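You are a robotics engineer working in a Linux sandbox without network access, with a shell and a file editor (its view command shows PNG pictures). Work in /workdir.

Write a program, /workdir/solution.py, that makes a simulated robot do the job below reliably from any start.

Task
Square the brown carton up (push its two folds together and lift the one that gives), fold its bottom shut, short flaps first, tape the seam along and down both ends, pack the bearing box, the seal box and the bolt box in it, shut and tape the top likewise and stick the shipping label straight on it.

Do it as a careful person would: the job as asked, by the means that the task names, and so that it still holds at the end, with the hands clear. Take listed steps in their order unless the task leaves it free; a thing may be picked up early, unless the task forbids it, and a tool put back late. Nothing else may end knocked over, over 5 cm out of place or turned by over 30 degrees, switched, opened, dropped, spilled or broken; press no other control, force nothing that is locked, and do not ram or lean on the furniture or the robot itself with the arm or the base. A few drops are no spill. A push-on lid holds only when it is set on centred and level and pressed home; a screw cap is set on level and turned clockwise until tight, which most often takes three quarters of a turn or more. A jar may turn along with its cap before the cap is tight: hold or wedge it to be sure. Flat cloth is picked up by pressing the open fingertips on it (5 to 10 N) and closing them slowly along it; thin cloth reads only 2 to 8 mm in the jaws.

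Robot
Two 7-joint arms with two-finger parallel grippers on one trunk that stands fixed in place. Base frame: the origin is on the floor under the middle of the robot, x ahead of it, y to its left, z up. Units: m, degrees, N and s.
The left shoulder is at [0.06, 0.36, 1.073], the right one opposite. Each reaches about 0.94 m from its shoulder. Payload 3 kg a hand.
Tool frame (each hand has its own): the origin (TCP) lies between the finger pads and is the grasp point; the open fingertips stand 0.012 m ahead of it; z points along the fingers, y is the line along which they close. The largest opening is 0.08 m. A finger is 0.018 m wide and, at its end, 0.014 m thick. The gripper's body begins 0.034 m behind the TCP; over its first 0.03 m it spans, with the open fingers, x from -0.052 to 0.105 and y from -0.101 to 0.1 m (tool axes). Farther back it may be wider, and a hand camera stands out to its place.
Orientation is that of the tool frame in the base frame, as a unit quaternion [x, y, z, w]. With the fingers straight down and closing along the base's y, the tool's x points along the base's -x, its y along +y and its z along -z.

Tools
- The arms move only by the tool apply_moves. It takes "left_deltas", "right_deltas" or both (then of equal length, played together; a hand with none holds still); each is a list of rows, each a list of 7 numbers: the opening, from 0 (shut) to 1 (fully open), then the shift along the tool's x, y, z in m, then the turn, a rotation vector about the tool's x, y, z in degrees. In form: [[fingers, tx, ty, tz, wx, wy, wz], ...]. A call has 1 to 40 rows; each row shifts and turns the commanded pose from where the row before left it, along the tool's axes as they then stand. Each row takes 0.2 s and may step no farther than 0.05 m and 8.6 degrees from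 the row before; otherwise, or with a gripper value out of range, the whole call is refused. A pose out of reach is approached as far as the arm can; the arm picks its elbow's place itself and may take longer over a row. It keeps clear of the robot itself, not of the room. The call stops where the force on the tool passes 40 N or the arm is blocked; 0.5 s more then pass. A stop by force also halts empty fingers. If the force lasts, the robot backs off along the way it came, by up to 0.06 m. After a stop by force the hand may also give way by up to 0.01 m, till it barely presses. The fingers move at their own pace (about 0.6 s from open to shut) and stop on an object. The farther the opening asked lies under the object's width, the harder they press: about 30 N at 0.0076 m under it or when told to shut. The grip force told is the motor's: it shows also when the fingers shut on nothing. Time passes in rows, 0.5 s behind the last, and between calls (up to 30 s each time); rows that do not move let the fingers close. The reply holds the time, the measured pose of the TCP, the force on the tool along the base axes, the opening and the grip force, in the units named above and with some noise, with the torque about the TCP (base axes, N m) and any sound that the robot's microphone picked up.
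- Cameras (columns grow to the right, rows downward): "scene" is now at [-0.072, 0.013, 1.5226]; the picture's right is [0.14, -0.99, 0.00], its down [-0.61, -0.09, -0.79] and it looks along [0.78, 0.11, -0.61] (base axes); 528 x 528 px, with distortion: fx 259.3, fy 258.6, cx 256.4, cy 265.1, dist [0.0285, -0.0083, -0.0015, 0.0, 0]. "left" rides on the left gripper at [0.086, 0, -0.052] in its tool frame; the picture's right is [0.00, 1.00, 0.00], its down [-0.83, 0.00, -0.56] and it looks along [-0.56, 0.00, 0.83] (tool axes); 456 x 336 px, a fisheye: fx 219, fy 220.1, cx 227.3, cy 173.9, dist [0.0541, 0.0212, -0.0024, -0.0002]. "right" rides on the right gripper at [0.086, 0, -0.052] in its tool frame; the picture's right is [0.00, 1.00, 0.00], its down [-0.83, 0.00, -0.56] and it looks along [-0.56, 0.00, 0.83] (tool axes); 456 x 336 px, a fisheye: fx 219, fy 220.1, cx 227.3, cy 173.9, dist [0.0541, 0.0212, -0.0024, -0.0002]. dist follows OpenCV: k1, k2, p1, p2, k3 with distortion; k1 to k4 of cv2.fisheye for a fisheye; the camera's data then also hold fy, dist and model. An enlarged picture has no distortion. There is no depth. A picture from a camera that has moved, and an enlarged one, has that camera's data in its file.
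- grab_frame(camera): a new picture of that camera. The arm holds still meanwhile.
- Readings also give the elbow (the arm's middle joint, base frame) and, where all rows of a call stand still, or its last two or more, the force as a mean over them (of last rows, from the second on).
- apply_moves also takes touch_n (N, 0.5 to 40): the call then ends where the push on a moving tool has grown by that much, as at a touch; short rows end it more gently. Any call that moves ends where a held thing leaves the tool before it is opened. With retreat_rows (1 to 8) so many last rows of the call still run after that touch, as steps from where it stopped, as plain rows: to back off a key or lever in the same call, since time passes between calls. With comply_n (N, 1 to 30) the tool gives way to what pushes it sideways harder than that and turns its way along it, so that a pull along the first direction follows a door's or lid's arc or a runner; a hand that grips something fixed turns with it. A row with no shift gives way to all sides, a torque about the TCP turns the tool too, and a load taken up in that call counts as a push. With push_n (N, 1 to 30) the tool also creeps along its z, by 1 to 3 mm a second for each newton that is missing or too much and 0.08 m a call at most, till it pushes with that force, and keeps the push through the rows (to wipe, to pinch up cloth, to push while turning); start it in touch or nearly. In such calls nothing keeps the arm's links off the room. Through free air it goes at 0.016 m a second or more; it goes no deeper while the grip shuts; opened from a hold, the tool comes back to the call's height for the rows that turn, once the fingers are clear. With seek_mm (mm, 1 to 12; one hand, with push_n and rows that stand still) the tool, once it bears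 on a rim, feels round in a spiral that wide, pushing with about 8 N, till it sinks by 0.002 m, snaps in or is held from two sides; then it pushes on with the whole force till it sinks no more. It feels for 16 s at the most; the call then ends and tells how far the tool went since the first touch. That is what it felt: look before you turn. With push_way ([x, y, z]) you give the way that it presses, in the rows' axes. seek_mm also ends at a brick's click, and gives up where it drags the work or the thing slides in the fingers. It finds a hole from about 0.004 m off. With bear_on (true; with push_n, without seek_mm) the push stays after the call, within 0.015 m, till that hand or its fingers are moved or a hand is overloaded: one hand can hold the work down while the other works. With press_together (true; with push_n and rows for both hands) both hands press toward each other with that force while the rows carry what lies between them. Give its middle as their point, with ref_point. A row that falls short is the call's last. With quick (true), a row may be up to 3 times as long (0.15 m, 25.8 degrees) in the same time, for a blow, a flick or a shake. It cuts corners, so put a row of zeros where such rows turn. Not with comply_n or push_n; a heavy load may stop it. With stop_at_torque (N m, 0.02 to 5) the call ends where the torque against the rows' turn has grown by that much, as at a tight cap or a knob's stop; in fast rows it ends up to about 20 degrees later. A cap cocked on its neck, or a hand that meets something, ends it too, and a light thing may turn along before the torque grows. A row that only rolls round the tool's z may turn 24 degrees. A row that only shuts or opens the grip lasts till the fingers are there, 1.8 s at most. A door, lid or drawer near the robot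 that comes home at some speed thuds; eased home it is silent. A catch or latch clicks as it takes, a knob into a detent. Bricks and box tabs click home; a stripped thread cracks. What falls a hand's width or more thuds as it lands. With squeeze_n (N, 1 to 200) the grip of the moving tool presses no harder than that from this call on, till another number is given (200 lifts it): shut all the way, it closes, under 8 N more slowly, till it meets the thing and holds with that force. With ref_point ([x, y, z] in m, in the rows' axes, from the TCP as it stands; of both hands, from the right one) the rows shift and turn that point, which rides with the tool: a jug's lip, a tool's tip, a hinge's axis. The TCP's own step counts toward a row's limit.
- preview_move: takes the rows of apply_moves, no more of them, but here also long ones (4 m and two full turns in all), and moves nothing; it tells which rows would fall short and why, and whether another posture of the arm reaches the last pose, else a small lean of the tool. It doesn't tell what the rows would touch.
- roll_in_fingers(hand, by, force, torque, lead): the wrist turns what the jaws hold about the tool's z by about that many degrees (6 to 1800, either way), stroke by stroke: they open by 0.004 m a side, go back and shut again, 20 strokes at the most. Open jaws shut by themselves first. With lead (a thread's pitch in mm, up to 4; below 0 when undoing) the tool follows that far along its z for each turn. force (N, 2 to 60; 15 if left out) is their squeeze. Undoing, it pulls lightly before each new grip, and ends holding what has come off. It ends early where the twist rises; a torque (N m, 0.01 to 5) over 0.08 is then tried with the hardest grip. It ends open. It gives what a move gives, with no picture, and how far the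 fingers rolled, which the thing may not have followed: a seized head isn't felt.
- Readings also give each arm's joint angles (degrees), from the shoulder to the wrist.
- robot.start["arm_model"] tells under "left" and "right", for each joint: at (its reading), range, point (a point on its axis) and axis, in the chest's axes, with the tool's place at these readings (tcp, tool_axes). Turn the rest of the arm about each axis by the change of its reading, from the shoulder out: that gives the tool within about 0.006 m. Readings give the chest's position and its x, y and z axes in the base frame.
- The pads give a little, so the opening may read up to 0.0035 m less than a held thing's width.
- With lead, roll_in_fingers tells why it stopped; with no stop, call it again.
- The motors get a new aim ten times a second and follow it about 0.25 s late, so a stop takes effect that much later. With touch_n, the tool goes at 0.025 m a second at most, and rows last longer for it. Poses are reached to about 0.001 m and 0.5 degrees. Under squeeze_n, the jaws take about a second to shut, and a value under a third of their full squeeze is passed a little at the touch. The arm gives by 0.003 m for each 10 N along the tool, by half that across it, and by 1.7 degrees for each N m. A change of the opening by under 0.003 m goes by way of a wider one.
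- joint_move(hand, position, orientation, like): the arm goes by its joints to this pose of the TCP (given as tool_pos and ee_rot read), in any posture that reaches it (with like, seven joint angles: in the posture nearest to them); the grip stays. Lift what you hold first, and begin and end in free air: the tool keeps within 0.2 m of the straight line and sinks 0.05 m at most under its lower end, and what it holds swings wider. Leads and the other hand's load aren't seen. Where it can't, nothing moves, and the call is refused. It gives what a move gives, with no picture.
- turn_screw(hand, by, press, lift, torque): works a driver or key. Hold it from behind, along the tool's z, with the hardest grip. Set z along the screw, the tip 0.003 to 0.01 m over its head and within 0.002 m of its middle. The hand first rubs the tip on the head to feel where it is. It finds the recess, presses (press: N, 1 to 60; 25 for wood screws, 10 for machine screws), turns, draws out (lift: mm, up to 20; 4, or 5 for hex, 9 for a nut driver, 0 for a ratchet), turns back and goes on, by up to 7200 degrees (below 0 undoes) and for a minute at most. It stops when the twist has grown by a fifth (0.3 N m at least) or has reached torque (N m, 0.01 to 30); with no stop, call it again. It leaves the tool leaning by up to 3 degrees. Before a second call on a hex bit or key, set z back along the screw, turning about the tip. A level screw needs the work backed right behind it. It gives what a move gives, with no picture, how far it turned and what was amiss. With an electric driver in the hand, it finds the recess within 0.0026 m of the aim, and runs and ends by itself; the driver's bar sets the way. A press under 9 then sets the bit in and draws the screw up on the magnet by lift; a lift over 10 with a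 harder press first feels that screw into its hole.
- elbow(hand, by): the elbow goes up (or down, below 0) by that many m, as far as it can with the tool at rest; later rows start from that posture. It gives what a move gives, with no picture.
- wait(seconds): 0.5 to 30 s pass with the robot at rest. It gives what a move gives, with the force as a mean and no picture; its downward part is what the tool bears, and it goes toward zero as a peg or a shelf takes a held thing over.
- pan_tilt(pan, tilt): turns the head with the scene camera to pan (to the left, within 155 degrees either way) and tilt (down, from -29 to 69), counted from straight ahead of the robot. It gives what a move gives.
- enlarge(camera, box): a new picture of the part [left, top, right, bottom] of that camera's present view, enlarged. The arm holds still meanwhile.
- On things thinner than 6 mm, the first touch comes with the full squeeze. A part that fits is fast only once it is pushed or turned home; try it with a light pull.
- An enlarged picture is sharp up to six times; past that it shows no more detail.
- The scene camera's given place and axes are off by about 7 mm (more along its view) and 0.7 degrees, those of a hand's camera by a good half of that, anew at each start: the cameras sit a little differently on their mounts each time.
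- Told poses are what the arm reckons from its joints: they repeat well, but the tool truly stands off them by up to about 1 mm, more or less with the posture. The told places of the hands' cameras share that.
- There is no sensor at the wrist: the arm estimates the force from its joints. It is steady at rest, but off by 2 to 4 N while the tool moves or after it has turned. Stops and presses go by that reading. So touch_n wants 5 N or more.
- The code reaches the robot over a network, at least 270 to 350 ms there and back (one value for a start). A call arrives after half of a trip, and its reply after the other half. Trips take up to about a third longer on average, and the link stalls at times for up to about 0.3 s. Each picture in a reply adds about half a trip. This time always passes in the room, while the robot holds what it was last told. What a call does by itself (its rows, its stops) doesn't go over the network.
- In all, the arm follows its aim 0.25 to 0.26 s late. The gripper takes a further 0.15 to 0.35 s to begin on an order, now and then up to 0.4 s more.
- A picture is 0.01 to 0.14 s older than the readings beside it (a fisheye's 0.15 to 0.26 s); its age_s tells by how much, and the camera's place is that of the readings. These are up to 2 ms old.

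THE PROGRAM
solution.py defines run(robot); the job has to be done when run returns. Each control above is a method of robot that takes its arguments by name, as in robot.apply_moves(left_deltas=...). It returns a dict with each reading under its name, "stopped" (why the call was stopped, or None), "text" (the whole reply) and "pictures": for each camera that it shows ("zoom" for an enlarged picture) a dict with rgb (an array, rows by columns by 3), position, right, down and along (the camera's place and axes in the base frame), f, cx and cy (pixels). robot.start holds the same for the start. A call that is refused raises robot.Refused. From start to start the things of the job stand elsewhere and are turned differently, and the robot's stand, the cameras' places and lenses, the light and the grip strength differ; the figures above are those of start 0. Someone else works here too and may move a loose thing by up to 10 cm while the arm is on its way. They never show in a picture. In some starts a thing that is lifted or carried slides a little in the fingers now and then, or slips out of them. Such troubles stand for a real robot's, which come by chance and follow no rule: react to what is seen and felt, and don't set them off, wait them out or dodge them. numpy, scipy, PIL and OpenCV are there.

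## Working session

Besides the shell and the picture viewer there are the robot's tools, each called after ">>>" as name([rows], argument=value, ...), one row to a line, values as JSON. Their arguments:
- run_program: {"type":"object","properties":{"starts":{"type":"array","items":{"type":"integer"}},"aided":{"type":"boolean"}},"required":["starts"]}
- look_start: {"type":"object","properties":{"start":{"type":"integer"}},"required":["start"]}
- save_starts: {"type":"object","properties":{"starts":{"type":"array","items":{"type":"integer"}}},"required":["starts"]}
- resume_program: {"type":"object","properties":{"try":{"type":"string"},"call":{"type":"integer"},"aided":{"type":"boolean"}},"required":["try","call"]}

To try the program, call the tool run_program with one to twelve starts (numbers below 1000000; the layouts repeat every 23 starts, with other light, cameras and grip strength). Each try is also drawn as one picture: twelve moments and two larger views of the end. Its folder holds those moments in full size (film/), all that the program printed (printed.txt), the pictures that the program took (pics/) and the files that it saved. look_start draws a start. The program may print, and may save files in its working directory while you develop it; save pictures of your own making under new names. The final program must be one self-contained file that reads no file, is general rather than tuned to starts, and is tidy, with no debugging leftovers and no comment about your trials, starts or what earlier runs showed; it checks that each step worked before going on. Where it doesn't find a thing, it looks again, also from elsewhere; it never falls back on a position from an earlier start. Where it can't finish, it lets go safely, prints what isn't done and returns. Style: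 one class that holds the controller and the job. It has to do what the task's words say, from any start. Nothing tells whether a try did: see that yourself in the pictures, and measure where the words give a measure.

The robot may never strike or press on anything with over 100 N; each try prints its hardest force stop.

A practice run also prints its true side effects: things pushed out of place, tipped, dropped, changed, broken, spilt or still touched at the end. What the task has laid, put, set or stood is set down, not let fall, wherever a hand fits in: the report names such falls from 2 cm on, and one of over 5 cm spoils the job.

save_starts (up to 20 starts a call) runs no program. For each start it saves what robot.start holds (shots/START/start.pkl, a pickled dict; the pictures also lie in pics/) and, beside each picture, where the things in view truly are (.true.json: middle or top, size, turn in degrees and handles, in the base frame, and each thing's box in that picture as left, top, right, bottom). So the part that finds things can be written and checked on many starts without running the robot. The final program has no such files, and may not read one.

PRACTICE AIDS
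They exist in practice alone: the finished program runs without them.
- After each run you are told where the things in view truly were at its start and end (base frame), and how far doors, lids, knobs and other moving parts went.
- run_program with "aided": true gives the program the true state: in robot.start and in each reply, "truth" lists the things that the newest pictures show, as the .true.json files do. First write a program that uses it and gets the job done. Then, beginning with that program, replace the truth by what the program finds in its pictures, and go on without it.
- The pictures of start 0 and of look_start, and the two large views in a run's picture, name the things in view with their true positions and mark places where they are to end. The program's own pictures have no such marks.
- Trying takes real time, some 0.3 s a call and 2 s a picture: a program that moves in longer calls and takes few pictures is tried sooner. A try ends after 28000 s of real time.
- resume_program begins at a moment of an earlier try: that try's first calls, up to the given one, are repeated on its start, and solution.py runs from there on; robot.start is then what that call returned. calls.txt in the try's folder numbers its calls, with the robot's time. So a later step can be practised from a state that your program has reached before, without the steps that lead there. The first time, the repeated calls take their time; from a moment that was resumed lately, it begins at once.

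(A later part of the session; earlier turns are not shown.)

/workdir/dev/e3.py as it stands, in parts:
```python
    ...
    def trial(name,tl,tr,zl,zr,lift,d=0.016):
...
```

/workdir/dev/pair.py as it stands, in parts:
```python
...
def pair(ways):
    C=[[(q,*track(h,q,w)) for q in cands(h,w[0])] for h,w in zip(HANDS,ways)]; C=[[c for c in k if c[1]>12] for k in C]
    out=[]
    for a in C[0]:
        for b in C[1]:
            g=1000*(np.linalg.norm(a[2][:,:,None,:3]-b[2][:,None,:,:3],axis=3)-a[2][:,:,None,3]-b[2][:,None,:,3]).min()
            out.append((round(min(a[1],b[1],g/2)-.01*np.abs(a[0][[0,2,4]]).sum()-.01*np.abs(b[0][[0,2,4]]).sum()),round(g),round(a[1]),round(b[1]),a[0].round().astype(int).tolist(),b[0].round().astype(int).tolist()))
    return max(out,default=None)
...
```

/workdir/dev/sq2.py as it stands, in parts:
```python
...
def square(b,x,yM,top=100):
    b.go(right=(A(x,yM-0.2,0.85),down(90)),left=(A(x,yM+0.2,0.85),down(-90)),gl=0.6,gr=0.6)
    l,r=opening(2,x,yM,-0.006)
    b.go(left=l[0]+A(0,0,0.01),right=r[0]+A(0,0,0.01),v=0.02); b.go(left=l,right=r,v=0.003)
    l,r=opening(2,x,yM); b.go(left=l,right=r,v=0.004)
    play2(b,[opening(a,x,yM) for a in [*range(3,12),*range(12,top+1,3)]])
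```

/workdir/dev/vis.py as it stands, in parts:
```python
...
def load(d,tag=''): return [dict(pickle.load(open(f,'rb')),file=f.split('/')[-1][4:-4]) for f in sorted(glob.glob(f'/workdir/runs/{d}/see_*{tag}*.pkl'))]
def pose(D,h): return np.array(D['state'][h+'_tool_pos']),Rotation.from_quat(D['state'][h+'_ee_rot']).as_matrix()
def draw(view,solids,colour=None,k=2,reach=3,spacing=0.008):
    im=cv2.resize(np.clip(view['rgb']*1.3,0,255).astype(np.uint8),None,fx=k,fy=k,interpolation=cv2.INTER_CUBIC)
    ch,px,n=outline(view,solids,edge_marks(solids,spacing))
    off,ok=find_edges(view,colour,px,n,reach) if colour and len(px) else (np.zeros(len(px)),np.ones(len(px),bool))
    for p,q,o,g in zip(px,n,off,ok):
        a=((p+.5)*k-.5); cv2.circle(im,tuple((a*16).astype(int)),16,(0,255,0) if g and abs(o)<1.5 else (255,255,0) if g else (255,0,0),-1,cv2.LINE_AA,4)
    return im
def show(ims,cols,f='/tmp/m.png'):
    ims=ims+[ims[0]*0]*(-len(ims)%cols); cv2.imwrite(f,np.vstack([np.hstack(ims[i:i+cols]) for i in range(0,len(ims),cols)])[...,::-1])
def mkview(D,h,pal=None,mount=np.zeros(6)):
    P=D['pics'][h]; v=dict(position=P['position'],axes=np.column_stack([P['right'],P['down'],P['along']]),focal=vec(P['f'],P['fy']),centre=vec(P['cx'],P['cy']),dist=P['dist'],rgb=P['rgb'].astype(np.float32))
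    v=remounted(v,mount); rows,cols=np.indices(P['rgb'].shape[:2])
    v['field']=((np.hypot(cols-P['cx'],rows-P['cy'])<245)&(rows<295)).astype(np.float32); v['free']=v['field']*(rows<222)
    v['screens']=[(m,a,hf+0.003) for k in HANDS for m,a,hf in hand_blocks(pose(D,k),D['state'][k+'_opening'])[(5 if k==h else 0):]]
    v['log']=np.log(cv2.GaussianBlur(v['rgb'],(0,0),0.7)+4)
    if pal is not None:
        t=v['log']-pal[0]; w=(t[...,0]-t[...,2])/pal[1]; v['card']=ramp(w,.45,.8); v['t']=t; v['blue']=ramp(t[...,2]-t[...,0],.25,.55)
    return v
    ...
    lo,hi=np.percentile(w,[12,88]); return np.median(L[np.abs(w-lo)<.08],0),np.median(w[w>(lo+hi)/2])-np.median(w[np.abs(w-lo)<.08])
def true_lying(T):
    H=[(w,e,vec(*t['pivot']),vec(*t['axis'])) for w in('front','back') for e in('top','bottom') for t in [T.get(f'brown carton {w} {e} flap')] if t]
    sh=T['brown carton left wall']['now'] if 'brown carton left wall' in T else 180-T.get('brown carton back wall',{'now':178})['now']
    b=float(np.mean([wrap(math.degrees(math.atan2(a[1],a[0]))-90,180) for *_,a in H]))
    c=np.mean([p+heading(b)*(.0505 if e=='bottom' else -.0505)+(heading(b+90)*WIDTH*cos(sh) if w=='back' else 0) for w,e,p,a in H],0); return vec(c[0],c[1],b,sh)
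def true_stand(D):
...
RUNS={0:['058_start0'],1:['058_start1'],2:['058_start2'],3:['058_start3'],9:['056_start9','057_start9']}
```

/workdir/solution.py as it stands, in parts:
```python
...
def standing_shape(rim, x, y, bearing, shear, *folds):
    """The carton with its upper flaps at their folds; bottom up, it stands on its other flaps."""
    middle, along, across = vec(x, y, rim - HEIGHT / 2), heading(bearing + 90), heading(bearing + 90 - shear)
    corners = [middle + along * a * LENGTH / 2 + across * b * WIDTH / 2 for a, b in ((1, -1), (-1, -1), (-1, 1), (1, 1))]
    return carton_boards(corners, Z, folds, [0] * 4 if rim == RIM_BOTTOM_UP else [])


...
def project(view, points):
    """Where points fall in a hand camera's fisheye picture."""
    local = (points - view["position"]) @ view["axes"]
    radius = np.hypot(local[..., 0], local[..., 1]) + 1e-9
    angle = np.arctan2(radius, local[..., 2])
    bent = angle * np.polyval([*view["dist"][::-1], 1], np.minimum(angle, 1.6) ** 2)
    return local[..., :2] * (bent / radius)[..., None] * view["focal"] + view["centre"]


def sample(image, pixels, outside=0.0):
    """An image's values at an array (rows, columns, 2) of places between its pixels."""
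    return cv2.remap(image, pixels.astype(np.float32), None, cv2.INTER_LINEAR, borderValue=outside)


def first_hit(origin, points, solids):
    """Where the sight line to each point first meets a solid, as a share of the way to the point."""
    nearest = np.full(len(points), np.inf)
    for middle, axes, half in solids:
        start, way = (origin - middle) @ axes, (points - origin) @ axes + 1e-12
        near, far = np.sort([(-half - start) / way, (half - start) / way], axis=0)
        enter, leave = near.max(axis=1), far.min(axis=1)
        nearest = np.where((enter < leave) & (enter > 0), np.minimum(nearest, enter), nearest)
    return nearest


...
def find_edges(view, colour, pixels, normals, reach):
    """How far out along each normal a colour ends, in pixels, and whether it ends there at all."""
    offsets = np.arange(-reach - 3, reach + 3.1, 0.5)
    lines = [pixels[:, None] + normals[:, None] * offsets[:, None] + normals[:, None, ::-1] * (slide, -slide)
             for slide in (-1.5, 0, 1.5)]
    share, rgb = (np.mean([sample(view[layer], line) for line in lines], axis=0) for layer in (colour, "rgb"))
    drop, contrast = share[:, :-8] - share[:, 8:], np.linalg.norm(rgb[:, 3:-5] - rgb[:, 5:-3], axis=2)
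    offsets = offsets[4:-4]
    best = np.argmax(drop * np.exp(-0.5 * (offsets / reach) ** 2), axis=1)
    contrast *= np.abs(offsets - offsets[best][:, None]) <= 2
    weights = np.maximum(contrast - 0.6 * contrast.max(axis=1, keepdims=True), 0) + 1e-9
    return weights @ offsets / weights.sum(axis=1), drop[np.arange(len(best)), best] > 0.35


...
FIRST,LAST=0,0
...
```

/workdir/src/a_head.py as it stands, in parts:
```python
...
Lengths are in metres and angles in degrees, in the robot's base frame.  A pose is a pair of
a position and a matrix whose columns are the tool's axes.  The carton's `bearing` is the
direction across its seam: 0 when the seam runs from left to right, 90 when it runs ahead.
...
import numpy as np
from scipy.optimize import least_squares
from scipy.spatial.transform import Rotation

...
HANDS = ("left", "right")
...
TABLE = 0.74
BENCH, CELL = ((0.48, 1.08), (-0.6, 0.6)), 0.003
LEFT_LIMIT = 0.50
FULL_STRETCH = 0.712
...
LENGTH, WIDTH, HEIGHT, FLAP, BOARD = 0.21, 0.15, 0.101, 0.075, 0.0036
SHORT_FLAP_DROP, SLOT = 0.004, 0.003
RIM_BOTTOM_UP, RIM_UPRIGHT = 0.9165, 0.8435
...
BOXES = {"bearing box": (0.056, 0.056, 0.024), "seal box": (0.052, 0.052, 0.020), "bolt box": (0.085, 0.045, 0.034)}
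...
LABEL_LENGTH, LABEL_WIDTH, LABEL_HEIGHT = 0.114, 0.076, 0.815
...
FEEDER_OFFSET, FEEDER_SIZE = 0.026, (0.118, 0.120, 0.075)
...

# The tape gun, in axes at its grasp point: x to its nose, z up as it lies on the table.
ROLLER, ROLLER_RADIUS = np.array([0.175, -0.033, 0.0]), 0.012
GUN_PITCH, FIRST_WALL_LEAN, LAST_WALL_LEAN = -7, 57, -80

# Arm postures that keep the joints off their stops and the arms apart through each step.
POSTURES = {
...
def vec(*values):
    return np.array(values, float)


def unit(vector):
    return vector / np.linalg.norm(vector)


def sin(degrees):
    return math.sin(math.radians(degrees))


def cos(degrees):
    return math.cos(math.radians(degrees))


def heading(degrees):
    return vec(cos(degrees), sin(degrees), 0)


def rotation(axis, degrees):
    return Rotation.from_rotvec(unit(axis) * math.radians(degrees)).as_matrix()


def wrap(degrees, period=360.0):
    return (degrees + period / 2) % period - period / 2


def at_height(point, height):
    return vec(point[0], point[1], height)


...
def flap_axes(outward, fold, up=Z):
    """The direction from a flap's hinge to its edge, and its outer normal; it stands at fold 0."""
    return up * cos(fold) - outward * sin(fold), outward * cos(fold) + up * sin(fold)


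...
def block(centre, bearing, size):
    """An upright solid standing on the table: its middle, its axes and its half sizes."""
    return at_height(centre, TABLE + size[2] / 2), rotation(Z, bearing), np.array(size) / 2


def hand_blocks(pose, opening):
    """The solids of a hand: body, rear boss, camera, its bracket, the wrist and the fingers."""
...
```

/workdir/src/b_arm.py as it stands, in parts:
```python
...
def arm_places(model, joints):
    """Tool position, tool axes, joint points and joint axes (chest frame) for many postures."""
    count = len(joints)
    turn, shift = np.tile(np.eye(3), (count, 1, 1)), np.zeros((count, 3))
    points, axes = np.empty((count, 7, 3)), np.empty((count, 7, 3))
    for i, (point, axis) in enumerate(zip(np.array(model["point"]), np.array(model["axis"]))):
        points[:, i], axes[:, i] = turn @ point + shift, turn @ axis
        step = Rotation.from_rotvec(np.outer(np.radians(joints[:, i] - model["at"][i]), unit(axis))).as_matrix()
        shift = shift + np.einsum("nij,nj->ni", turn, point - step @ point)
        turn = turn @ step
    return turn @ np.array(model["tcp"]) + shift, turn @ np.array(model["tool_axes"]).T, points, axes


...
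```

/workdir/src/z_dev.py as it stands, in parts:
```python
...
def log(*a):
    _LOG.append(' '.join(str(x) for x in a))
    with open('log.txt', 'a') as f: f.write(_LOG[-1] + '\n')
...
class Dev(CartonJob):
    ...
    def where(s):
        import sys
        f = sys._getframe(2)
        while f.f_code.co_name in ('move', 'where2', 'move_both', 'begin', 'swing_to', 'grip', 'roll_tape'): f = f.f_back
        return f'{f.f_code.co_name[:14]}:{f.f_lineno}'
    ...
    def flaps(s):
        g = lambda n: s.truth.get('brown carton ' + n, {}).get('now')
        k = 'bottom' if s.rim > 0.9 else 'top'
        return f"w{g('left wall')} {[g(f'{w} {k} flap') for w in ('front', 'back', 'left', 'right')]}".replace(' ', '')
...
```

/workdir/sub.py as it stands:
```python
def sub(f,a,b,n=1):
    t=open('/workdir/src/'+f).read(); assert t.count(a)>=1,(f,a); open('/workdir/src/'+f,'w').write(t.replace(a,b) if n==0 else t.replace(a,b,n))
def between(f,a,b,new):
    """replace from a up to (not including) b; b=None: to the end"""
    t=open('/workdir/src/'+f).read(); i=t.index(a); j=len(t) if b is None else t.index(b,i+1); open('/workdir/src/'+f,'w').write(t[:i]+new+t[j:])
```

```bash
cd /workdir && cat > src/c_vision.py <<'E'


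# ---------------------------------------------------------------------------- shapes of the things

def carton_boards(corners, axis, upper, lower):
    """Each wall with its upper and lower flap, round four inner corners at half height; long walls first."""
    boards = []
    for index, (first, second) in enumerate(((0, 1), (2, 3), (1, 2), (3, 0))):
        span = corners[second] - corners[first]
        length, side = np.linalg.norm(span), unit(span)
        outward = np.cross(side, axis)
        middle, half = corners[first] + span / 2 + outward * BOARD / 2, HEIGHT / 2 - SHORT_FLAP_DROP * (index > 1)
        boards.append((middle, np.column_stack([axis, outward, side]), vec(half, BOARD / 2, (length - SLOT) / 2)))
        for up, folds in ((axis, upper), (-axis, lower)):
            edge, normal = flap_axes(outward, folds[index], up)
            boards.append((middle + up * half + edge * FLAP / 2, np.column_stack([edge, normal, side]),
                           vec(FLAP / 2, BOARD / 2, length / 2 - SLOT)))
    return boards


def lying_shape(x, y, bearing, shear):
    """The carton on one long wall, opened to `shear`: 0 is flat and 90 is square."""
    side = heading(bearing + 90)
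    rise = (Z * sin(shear) - side * cos(shear)) * WIDTH
    left, right = (at_height(vec(x, y, 0) + (side * sign * LENGTH - rise) / 2, TABLE + BOARD) for sign in (1, -1))
    return carton_boards([left, right, right + rise, left + rise], -heading(bearing), [0] * 4, [0] * 4)


def standing_shape(rim, x, y, bearing, shear, *folds):
    """The carton with its upper flaps at their folds; bottom up, it stands on its other flaps."""
    middle, along, across = vec(x, y, rim - HEIGHT / 2), heading(bearing + 90), heading(bearing + 90 - shear)
    corners = [middle + (along * a * LENGTH + across * b * WIDTH) / 2 for a, b in ((1, -1), (-1, -1), (-1, 1), (1, 1))]
    return carton_boards(corners, Z, folds, [0 if rim == RIM_BOTTOM_UP else 90] * 4)


def gun_shape(point, axes):
    """The blue parts of the tape gun: its handle, then its roll's hub as a star of bars."""
    bar = HUB_RADIUS * vec(0.994, 0.198, 0.03)
    return [(point + axes @ HANDLE, axes, HANDLE_SIZE / 2),
            *[(point + axes @ HUB, axes @ rotation(Z, angle), bar) for angle in np.arange(0, 180, 22.5)]]


def label_shape(x, y, bearing):
    return [(vec(x, y, LABEL_HEIGHT), rotation(Z, bearing), vec(LABEL_LENGTH / 2, LABEL_WIDTH / 2, 0.0002))]


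def feeder_shape(x, y, bearing):
    return [block(vec(x, y, 0) + heading(bearing) * FEEDER_OFFSET, bearing, FEEDER_SIZE)]


# ---------------------------------------------------------------------------- pictures

def remounted(view, mount):
    """A view with its camera shifted (m) and turned (rad) by the errors of its mount."""
    return dict(view, position=view["position"] + view["axes"] @ mount[:3],
                axes=view["axes"] @ Rotation.from_rotvec(mount[3:]).as_matrix())


def project(view, points):
    """Where points fall in a hand camera's fisheye picture."""
    local = (points - view["position"]) @ view["axes"]
    radius = np.hypot(local[..., 0], local[..., 1]) + 1e-9
    angle = np.arctan2(radius, local[..., 2])
    bent = angle * np.polyval([*view["dist"][::-1], 1], np.minimum(angle, 1.6) ** 2)
    return local[..., :2] * (bent / radius)[..., None] * view["focal"] + view["centre"]


def sample(image, pixels):
    """An image's values at an array (rows, columns, 2) of places between its pixels."""
    return cv2.remap(image, pixels.astype(np.float32), None, cv2.INTER_LINEAR)


def bench_grid(height, span=BENCH_SPAN):
    return np.stack(np.meshgrid(np.arange(*BENCH_DEPTH, CELL), np.arange(*span, CELL), height, indexing="ij"), -1)[:, :, 0]


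def log_colours(rgb):
    return np.log(cv2.GaussianBlur(rgb, (0, 0), 0.7) + 4)


def on_bench(view, image):
    """The values that an image has where the view shows the bench, or what stands on it."""
    pixels = project(view, bench_grid(TABLE)[20:-25:3, 25:-25:3])
    return sample(image, pixels)[sample(view["above hand"], pixels) > 0.99]


def bench_grey(view):
    """The bench's colour, which tells the camera's colour cast: the commonest that is not warm like cardboard."""
    shades = on_bench(view, log_colours(view["rgb"]))
    warmth = shades[:, 0] - shades[:, 2]
    return np.median(shades[np.abs(warmth - np.percentile(warmth, 15)) < 0.08], axis=0)


def colour_layers(view, grey):
    """How much each pixel has of each thing's colour, from 0 to 1."""
    def ramp(values, low, high):
        return np.clip((values - low) / (high - low), 0, 1)

    def without_print(layer):
        return cv2.morphologyEx(layer, cv2.MORPH_CLOSE, np.ones((5, 5)))

    red, green, blue = np.moveaxis(log_colours(view["rgb"]) - grey, 2, 0)
    pale = ramp(np.maximum(np.abs(red - green), np.abs(blue - green)), 0.25, 0.12)
    bench = pale * (np.abs(green - np.percentile(on_bench(view, green), 60) + 0.03) < 0.3)
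    level = cv2.GaussianBlur(bench * green, (0, 0), 25) / (cv2.GaussianBlur(bench, (0, 0), 25) + 1e-4)
    white = ramp(green - level, 0.12, 0.28) * pale
    hues = (ramp(blue - red, 0.25, 0.55), ramp(green - np.maximum(red, blue), 0.15, 0.35),
            ramp(2 * (red - green) - (red - blue), 0.25, 0.55))
    return {"carton": ramp(red - blue, 0.22, 0.4), "tape": ramp(red - blue, 0.7, 0.9), "tape gun": hues[0],
            "label": without_print(white),
            **{name: without_print(np.maximum(hue, 0.7 * white)) for name, hue in zip(BOXES, hues)}}


def first_hit(origin, points, solids):
    """Where the sight line to each point first meets a solid, as a share of the way to the point."""
    nearest = np.full(len(points), np.inf)
    for middle, axes, half in solids:
        start, way = (origin - middle) @ axes, (points - origin) @ axes + 1e-12
        low, high = (-half - start) / way, (half - start) / way
        enter, leave = np.minimum(low, high).max(axis=1), np.maximum(low, high).min(axis=1)
        nearest = np.where((enter < leave) & (enter > 0), np.minimum(nearest, enter), nearest)
    return nearest


def in_sight(view, points):
    return ((sample(view["field"], project(view, points)[None])[0] > 0.99)
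            & (first_hit(view["position"], points, view["screens"]) > 1))


def edge_marks(solids, spacing):
    """Marks along the edges of solids: each mark's solid, its place in half sizes, and its edge's axis."""
    marks = []
    for index, (_, _, half) in enumerate(solids):
        for axis in range(3):
            count = int(2 * half[axis] / spacing)
            marks += [(index, (*corner[:axis], (2 * k + 1) / count - 1, *corner[axis:]), axis)
                      for corner in itertools.product((1, -1), repeat=2) for k in range(count)]
    return [np.array(column) for column in zip(*marks)]


def marked_points(solids, owners, places):
    middles, axes, halves = (np.array(column)[owners] for column in zip(*solids))
    return middles + np.einsum("nij,nj->ni", axes, places * halves)


def outline(view, solids, marks):
    """The marks on the solids' outline in a view, their pixels, the outward normals there and the metres a pixel."""
    def covered(rays):
        return np.isfinite(first_hit(view["position"], rays, solids))

    owners, places, directions = marks
    points = marked_points(solids, owners, places)
    along = np.array([axes for _, axes, _ in solids])[owners, :, directions]
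    aside = np.cross(along, points - view["position"]) * 0.001
    left, right = covered(points + aside), covered(points - aside)
    aside[left] *= -1
    chosen = np.flatnonzero((left != right) & ~covered(points + aside * 16) & in_sight(view, points))
    points = points[chosen]
    pixels = project(view, points)
    tangents = project(view, points + along[chosen] * 0.001) - pixels
    normals = tangents[:, ::-1] * (1, -1) / (np.linalg.norm(tangents, axis=1, keepdims=True) + 1e-9)
    normals *= np.sign((normals * (project(view, points + aside[chosen]) - pixels)).sum(axis=1))[:, None]
    return chosen, pixels, normals, np.linalg.norm(points - view["position"], axis=1) / view["focal"][0]


def find_edges(view, colour, pixels, normals, reach):
    """How far out along each normal a colour ends, in pixels, and whether it ends there at all."""
    offsets = np.arange(-reach - 3, reach + 3.1, 0.5)
    lines = [pixels[:, None] + normals[:, None] * offsets[:, None] + normals[:, None, ::-1] * (slide, -slide)
             for slide in (-1.5, 0, 1.5)]
    share, rgb = (np.mean([sample(view[layer], line) for line in lines], axis=0) for layer in (colour, "rgb"))
    drop, contrast = share[:, :-8] - share[:, 8:], np.linalg.norm(rgb[:, 3:-5] - rgb[:, 5:-3], axis=2)
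    offsets = offsets[4:-4]
    best = np.argmax(drop * np.exp(-0.5 * (offsets / reach) ** 2), axis=1)
    contrast *= np.abs(offsets - offsets[best][:, None]) <= 2
    weights = np.maximum(contrast - 0.6 * contrast.max(axis=1, keepdims=True), 0) + 1e-9
    return weights @ offsets / weights.sum(axis=1), drop[np.arange(len(best)), best] > 0.35


def fit_outline(scene, colour, guess, spread, reaches=(0.016, 0.01, 0.006, 0.004, 0.003, 0.003), spacing=0.008):
    """Lay a shape's outline on the edges of a colour; scene(*values) gives the views and the shape.

    `spread` is how far each value may be off its guess.  Gives the values, and the share of the
    outline that then lies on an edge.
    """
    guess, spread = np.array(guess, float), np.array(spread, float)
    marks, change, agreement = edge_marks(scene(*guess)[1], spacing), np.zeros(len(guess)), 0.0
    for reach in reaches:
        views, solids = scene(*guess + change * spread)
        nudged = [scene(*guess + (change + nudge) * spread) for nudge in np.eye(len(guess)) * 0.01]
        slopes, misses, total = [], [], 0
        for index, view in enumerate(views):
            chosen, pixels, normals, sizes = outline(view, solids, marks)
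            if len(chosen):
                offsets, found = find_edges(view, colour, pixels, normals, max(2, round(reach / np.median(sizes))))
                moved = [project(others[index], marked_points(shape, marks[0][chosen], marks[1][chosen])) - pixels
                         for others, shape in nudged]
                slopes += list(np.einsum("knj,nj,n->nk", moved, normals, sizes)[found] / 0.01)
                misses += list((offsets * sizes)[found])
                total += len(chosen)
        if len(misses) < 10:
            return guess, 0.0
        slopes, misses, step = np.array(slopes), np.array(misses), np.zeros(len(guess))
        for scale in np.geomspace(reach, max(reach / 5, 0.001), 8):
            weighted = slopes.T / (scale ** 2 + (misses - slopes @ step) ** 2)
            step = np.linalg.solve(weighted @ slopes + np.eye(len(guess)), weighted @ misses - change)
        change += step
        agreement = np.sum(np.abs(misses - slopes @ step) < 0.0025) / total
    return guess + change * spread, agreement


def search(views, colour, solids, heights, bearings, span=BENCH_SPAN):
    """The place and bearing at which a colour best fills the solids' footprint at all `heights`, and only that."""
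    layers = []
    for view, height in itertools.product(views, heights):
        pixels = project(view, bench_grid(height, span))
        layers.append(np.where(sample(view["above hand"], pixels) > 0.99, sample(view[colour], pixels), np.nan))
    corners = np.array([[middle + axes @ (half * (a, b, 0)) for a, b in ((1, 1), (1, -1), (-1, -1), (-1, 1))]
                        for middle, axes, half in solids])
    size, best = int(np.linalg.norm(corners[..., :2], axis=2).max() / CELL) + 5, (-math.inf,)
    plan = np.pad(np.nan_to_num(np.fmin.reduce(layers), nan=0.25).astype(np.float32), size)
    for bearing in bearings:
        inside = np.zeros((2 * size + 1, 2 * size + 1), np.float32)
        for polygon in corners @ rotation(Z, bearing).T:
            cv2.fillConvexPoly(inside, np.round(polygon[:, 1::-1] / CELL + size).astype(np.int32), 1)
        around = cv2.dilate(inside, np.ones((9, 9))) - inside
        scores = cv2.matchTemplate(plan, inside / inside.sum() - around / around.sum() * 0.7, cv2.TM_CCORR)
        row, column = np.unravel_index(scores.argmax(), scores.shape)
        best = max(best, (scores[row, column], BENCH_DEPTH[0] + row * CELL, span[0] + column * CELL, bearing))
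    return best[1:]


# ---------------------------------------------------------------------------- making things out in views

def best_fit(fits):
    """The first of some fits that agrees well, else the best of them."""
    best = (None, -1.0)
    for fit in fits:
        best = max(best, fit, key=lambda pair: pair[1])
        if best[1] > GOOD_FIT:
            break
    return best


def make_out_lying(views, expected):
    """The lying carton's x, y, bearing and shear."""
    def fit(shear):
        top = TABLE + BOARD + WIDTH * sin(shear)
        width, heights = (LENGTH, (TABLE, (TABLE + top) / 2, top)) if shear > 45 else (LENGTH + WIDTH, (top,))
        place = search(views, "carton", [block(0 * X, 0, (HEIGHT + 2 * FLAP, width, 0))], heights, range(-45, 46, 3))
        return fit_outline(lambda *values: (views, lying_shape(*values)), "carton", (*place, shear), (0.02, 0.02, 5, 10))

    return best_fit(fit(shear) for shear in (expected, 2, 85, 20, 65, 40, 110))


def make_out_standing(views, rim, expected):
    """The standing carton's x, y, bearing, shear and folds; a flap that makes no outline keeps its expected fold."""
    def fit(guess, **options):
        return fit_outline(lambda *values: (views, standing_shape(rim, *values)), "carton", guess,
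                           (0.02, 0.02, 5, 2, 8, 8, 8, 8), **options)

    body = block(0 * X, 0, (WIDTH + BOARD, LENGTH + BOARD, 0))
    place = search(views, "carton", [body], np.linspace(TABLE, rim, 4), range(-44, 136, 4))
    values, agreement = fit((*place, 90, *expected))
    for flap in range(4, 8):
        if agreement < GOOD_FIT:
            trials = [fit([*values[:flap], fold, *values[flap + 1:]], reaches=(0.012, 0.004), spacing=0.016)
                      for fold in (-40, -20, 0, 25, 55, 90)]
            better = fit(max(trials, key=lambda trial: trial[1])[0], reaches=(0.006, 0.004, 0.003))
            if better[1] > agreement + 0.02:
                values, agreement = better
    return values, agreement


def make_out_thing(views, colour, shape, heights, bearings, span):
    """The x, y and bearing of a small thing that lies on the bench; shape(x, y, bearing) gives its solids."""
    place = search(views, colour, shape(0, 0, 0), heights, bearings, span)
    return fit_outline(lambda *values: (views, shape(*values)), colour, place, (0.01, 0.01, 8),
                       reaches=(0.008, 0.005, 0.004, 0.003), spacing=0.004)
E
python3 - <<'E'
from sub import *
sub('a_head.py','BENCH, CELL = ((0.48, 1.08), (-0.6, 0.6)), 0.003\n','BENCH_DEPTH, BENCH_SPAN = (0.5, 1.02), (-0.6, 0.6)\n')
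sub('a_head.py','GUN_PITCH, FIRST','HANDLE, HANDLE_SIZE = np.array([-0.0545, 0.0, 0.0]), np.array([0.127, 0.021, 0.028])\nHUB, HUB_RADIUS, HANDLE_HEIGHT = np.array([0.07, 0.026, 0.023]), 0.0367, 0.769\nGUN_PITCH, FIRST')
sub('a_head.py','# Arm postures that','''# Seeing: the mesh of a search, and the shares of an outline that make a good and a usable fit.
CELL, GOOD_FIT, FAIR_FIT = 0.003, 0.85, 0.6

# Arm postures that''')
sub('a_head.py','from scipy.optimize import least_squares\n','')
t=open('dev/vis.py').read()
i,j=t.index('def mkview'),t.index('def true_lying')
t=t[:i]+'''def mkview(D,h,grey=None,mount=np.zeros(6)):
    P=D['pics'][h]; v=dict(position=P['position'],axes=np.column_stack([P['right'],P['down'],P['along']]),focal=vec(P['f'],P['fy']),centre=vec(P['cx'],P['cy']),dist=P['dist'],rgb=P['rgb'].astype(np.float32))
    v=remounted(v,mount); rows,cols=np.indices(P['rgb'].shape[:2]); a,d=cols-P['cx'],rows-P['cy']
    v['field']=((np.hypot(a,d)<245)&(d<142-.0008*a*a)).astype(np.float32); v['above hand']=v['field']*(d<48)
    v['screens']=[(m,a,hf+0.003) for k in HANDS for m,a,hf in hand_blocks(pose(D,k),D['state'][k+'_opening'])[(5 if k==h else 0):]]
    return v if grey is None else dict(v,**colour_layers(v,grey))
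'''+t[j:]
t=t.replace("ch,px,n=outline","ch,px,n,sz=outline").replace("(heading(b+90)*WIDTH*cos(sh) if w=='back' else 0)","heading(b+90)*WIDTH*cos(sh)*(.5 if w=='back' else -.5)")
t+='''
_C={}
def cal(st):
    if st not in _C:
        M=pickle.load(open('/tmp/mounts.pkl','rb')); F=load(f'060_start{st}')[0]; _C[st]={h:(bench_grey(mkview(F,h)),M[st,6][i]) for i,h in enumerate(HANDS)}
    return _C[st]
def views(st,D): return [mkview(D,h,*cal(st)[h]) for h in D['pics'] if h!='scene']
'''
open('dev/vis.py','w').write(t)
E
cat > /tmp/v7.py <<'E'
exec(open('/workdir/dev/vis.py').read())
import re
k3=vec(1e3,1e3,1); ims=[]
for st,ds in RUNS.items():
    R=[D for d in ds for D in load(d)]; E={}
    for D in R:
        tag=D['file'][4:]; T=D['truth']; t=time.time()
        if tag in('flat','lying'):
            p,a=make_out_lying(views(st,D),D['job']['shear'] if tag=='lying' else 2); E.setdefault(tag,[]).append([*((p-true_lying(T))*(1e3,1e3,1,1)),a,time.time()-t])
        if tag=='boxes':
            V=views(st,D); p,a=make_out_thing(V,'label',label_shape,[LABEL_HEIGHT],range(-75,76,5),(0,.6)); L=T['shipping label']
            E.setdefault('label',[]).append([*((p-(*L['centre'][:2],L['yaw']+90))*k3),a,time.time()-t]); V[0]['screens']+=feeder_shape(*p); S=label_shape(*p)
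            for n,sz in BOXES.items():
                if n in T and T[n]['centre'][1]>0.05:
                    t=time.time(); shape=lambda x,y,b:[block(vec(x,y,0),b,sz)]; per=90 if sz[0]==sz[1] else 180
                    p,a=make_out_thing(V,n,shape,[TABLE+sz[2]/2,TABLE+sz[2]],range(0,per,6),(0,.6)); e=(p-(*T[n]['centre'][:2],T[n]['yaw']))*k3; e[2]=wrap(e[2],per)
                    E.setdefault(n[:4],[]).append([*e,a,time.time()-t])
            if len(E['label'])==1 and st!=0: ims.append((np.dstack([V[0][n] for n in list(BOXES)[::-1]])*255).astype(np.uint8))
    for d in ds:
        L=re.findall(r'gun \[\[(.*?)\]\] (\S+) ',open(f'/workdir/runs/{d}/log.txt').read())
        for D,l in list(zip(load(d,'gun'),L))[:1]:
            yaw=float(l[1]); o=vec(*eval(l[0]))+heading(yaw)*.06; t=time.time()
            p,a=make_out_thing(views(st,D),'tape gun',lambda x,y,b:gun_shape(vec(x,y,HANDLE_HEIGHT),rotation(Z,b)),[HANDLE_HEIGHT+.018],range(-180,180,5),(-.6,0)); E.setdefault('gun',[]).append([*((p-(*o[:2],yaw))*k3),a,time.time()-t])
    for k,e in E.items(): e=np.array(e); print(st,k,len(e),'mean',e.mean(0)[:-2].round(1),'max',np.abs(e).max(0)[:-2].round(1),'agree %.2f'%e[:,-2].min(),'t %.1f'%e[:,-1].max())
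show(ims,2)
E
python3 /tmp/v7.py
```

```text
0 flat 2 mean [-0.4  0.  -0.2  0.5] max [0.5 0.2 0.3 0.5] agree 0.94 t 0.9
0 lying 2 mean [-0.7 -0.6 -0.2 -0.1] max [0.9 0.6 0.4 0.2] agree 0.79 t 2.8
0 gun 1 mean [-1.5 -1.3  0.5] max [1.5 1.3 0.5] agree 0.95 t 0.2
1 flat 2 mean [-0.1  1.9 -0.8  1.5] max [1.2 1.9 1.4 2.2] agree 0.82 t 2.4
1 lying 2 mean [ 0.3  0.6 -0.2 -0.3] max [0.6 0.8 0.2 0.4] agree 0.86 t 0.4
1 label 5 mean [ 1.1 -1.7  0.1] max [1.4 1.8 0.1] agree 0.96 t 0.2
1 bear 1 mean [ 1.7 -0.9 -0. ] max [1.7 0.9 0. ] agree 0.86 t 0.0
1 seal 2 mean [ 2.  -1.   0.1] max [2.  1.  0.1] agree 0.95 t 0.0
1 bolt 4 mean [-53.5 123.5  41.2] max [ 73. 165.  55.] agree 0.00 t 0.1
1 gun 1 mean [-1.1  0.2  0.1] max [1.1 0.2 0.1] agree 0.99 t 0.2
2 flat 2 mean [ 0.2  0.6 -0.3  0.7] max [0.6 0.7 0.3 0.7] agree 0.91 t 0.7
2 lying 2 mean [ 0.5  0.3 -0.2  0.1] max [0.6 0.4 0.2 0.1] agree 0.83 t 2.5
2 label 5 mean [ 0.5  0.1 -0.4] max [0.7 0.4 0.5] agree 0.82 t 0.1
2 bear 1 mean [ 1.5 -0.3 -0. ] max [1.5 0.3 0. ] agree 0.80 t 0.0
2 seal 2 mean [ 0.7 -0.6 -0.4] max [0.9 0.8 0.7] agree 0.77 t 0.0
2 bolt 4 mean [-57.6 157.4 -30.3] max [ 80. 223.  70.] agree 0.00 t 0.0
2 gun 1 mean [0.7 0.7 0.7] max [0.7 0.7 0.7] agree 0.83 t 0.2
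3 flat 2 mean [ 1.4  0.7 -0.4  0.5] max [1.4 1.  0.6 0.6] agree 0.90 t 0.5
3 lying 2 mean [0.7 0.4 0.1 0. ] max [0.9 0.5 0.1 0. ] agree 0.79 t 3.2
3 label 8 mean [ 0.1  1.7 -0.5] max [0.3 2.  0.6] agree 1.00 t 0.1
3 bear 1 mean [ 1.8  1.8 -2.3] max [1.8 1.8 2.3] agree 0.87 t 0.0
3 seal 2 mean [ 1.7  0.5 -0.3] max [1.8 1.  0.8] agree 0.73 t 0.0
3 bolt 8 mean [-31.   38.8  -3.5] max [86. 98. 12.] agree 0.00 t 0.0
3 gun 1 mean [ 0.8 -1.2  0.1] max [0.8 1.2 0.1] agree 0.99 t 0.2
9 flat 2 mean [ 1.2  0.2 -0.5  0.7] max [1.3 0.2 0.6 0.7] agree 0.92 t 0.4
9 lying 2 mean [ 1.  -0.2 -0.4  0. ] max [1.1 0.4 0.4 0.2] agree 0.70 t 2.4
9 label 5 mean [ 0.9 -0.1 -0.1] max [1.2 0.2 0.1] agree 0.98 t 0.1
9 bear 1 mean [2.1 0.3 0.2] max [2.1 0.3 0.2] agree 0.74 t 0.0
9 seal 2 mean [ 2.4  0.8 -0.1] max [2.4 0.9 0.6] agree 0.86 t 0.0
9 bolt 4 mean [-44.8 127.3   3.8] max [ 62. 170.   9.] agree 0.00 t 0.0
9 gun 2 mean [ 0.8 -0.6  0.8] max [1.2 1.4 0.9] agree 0.92 t 0.2
```

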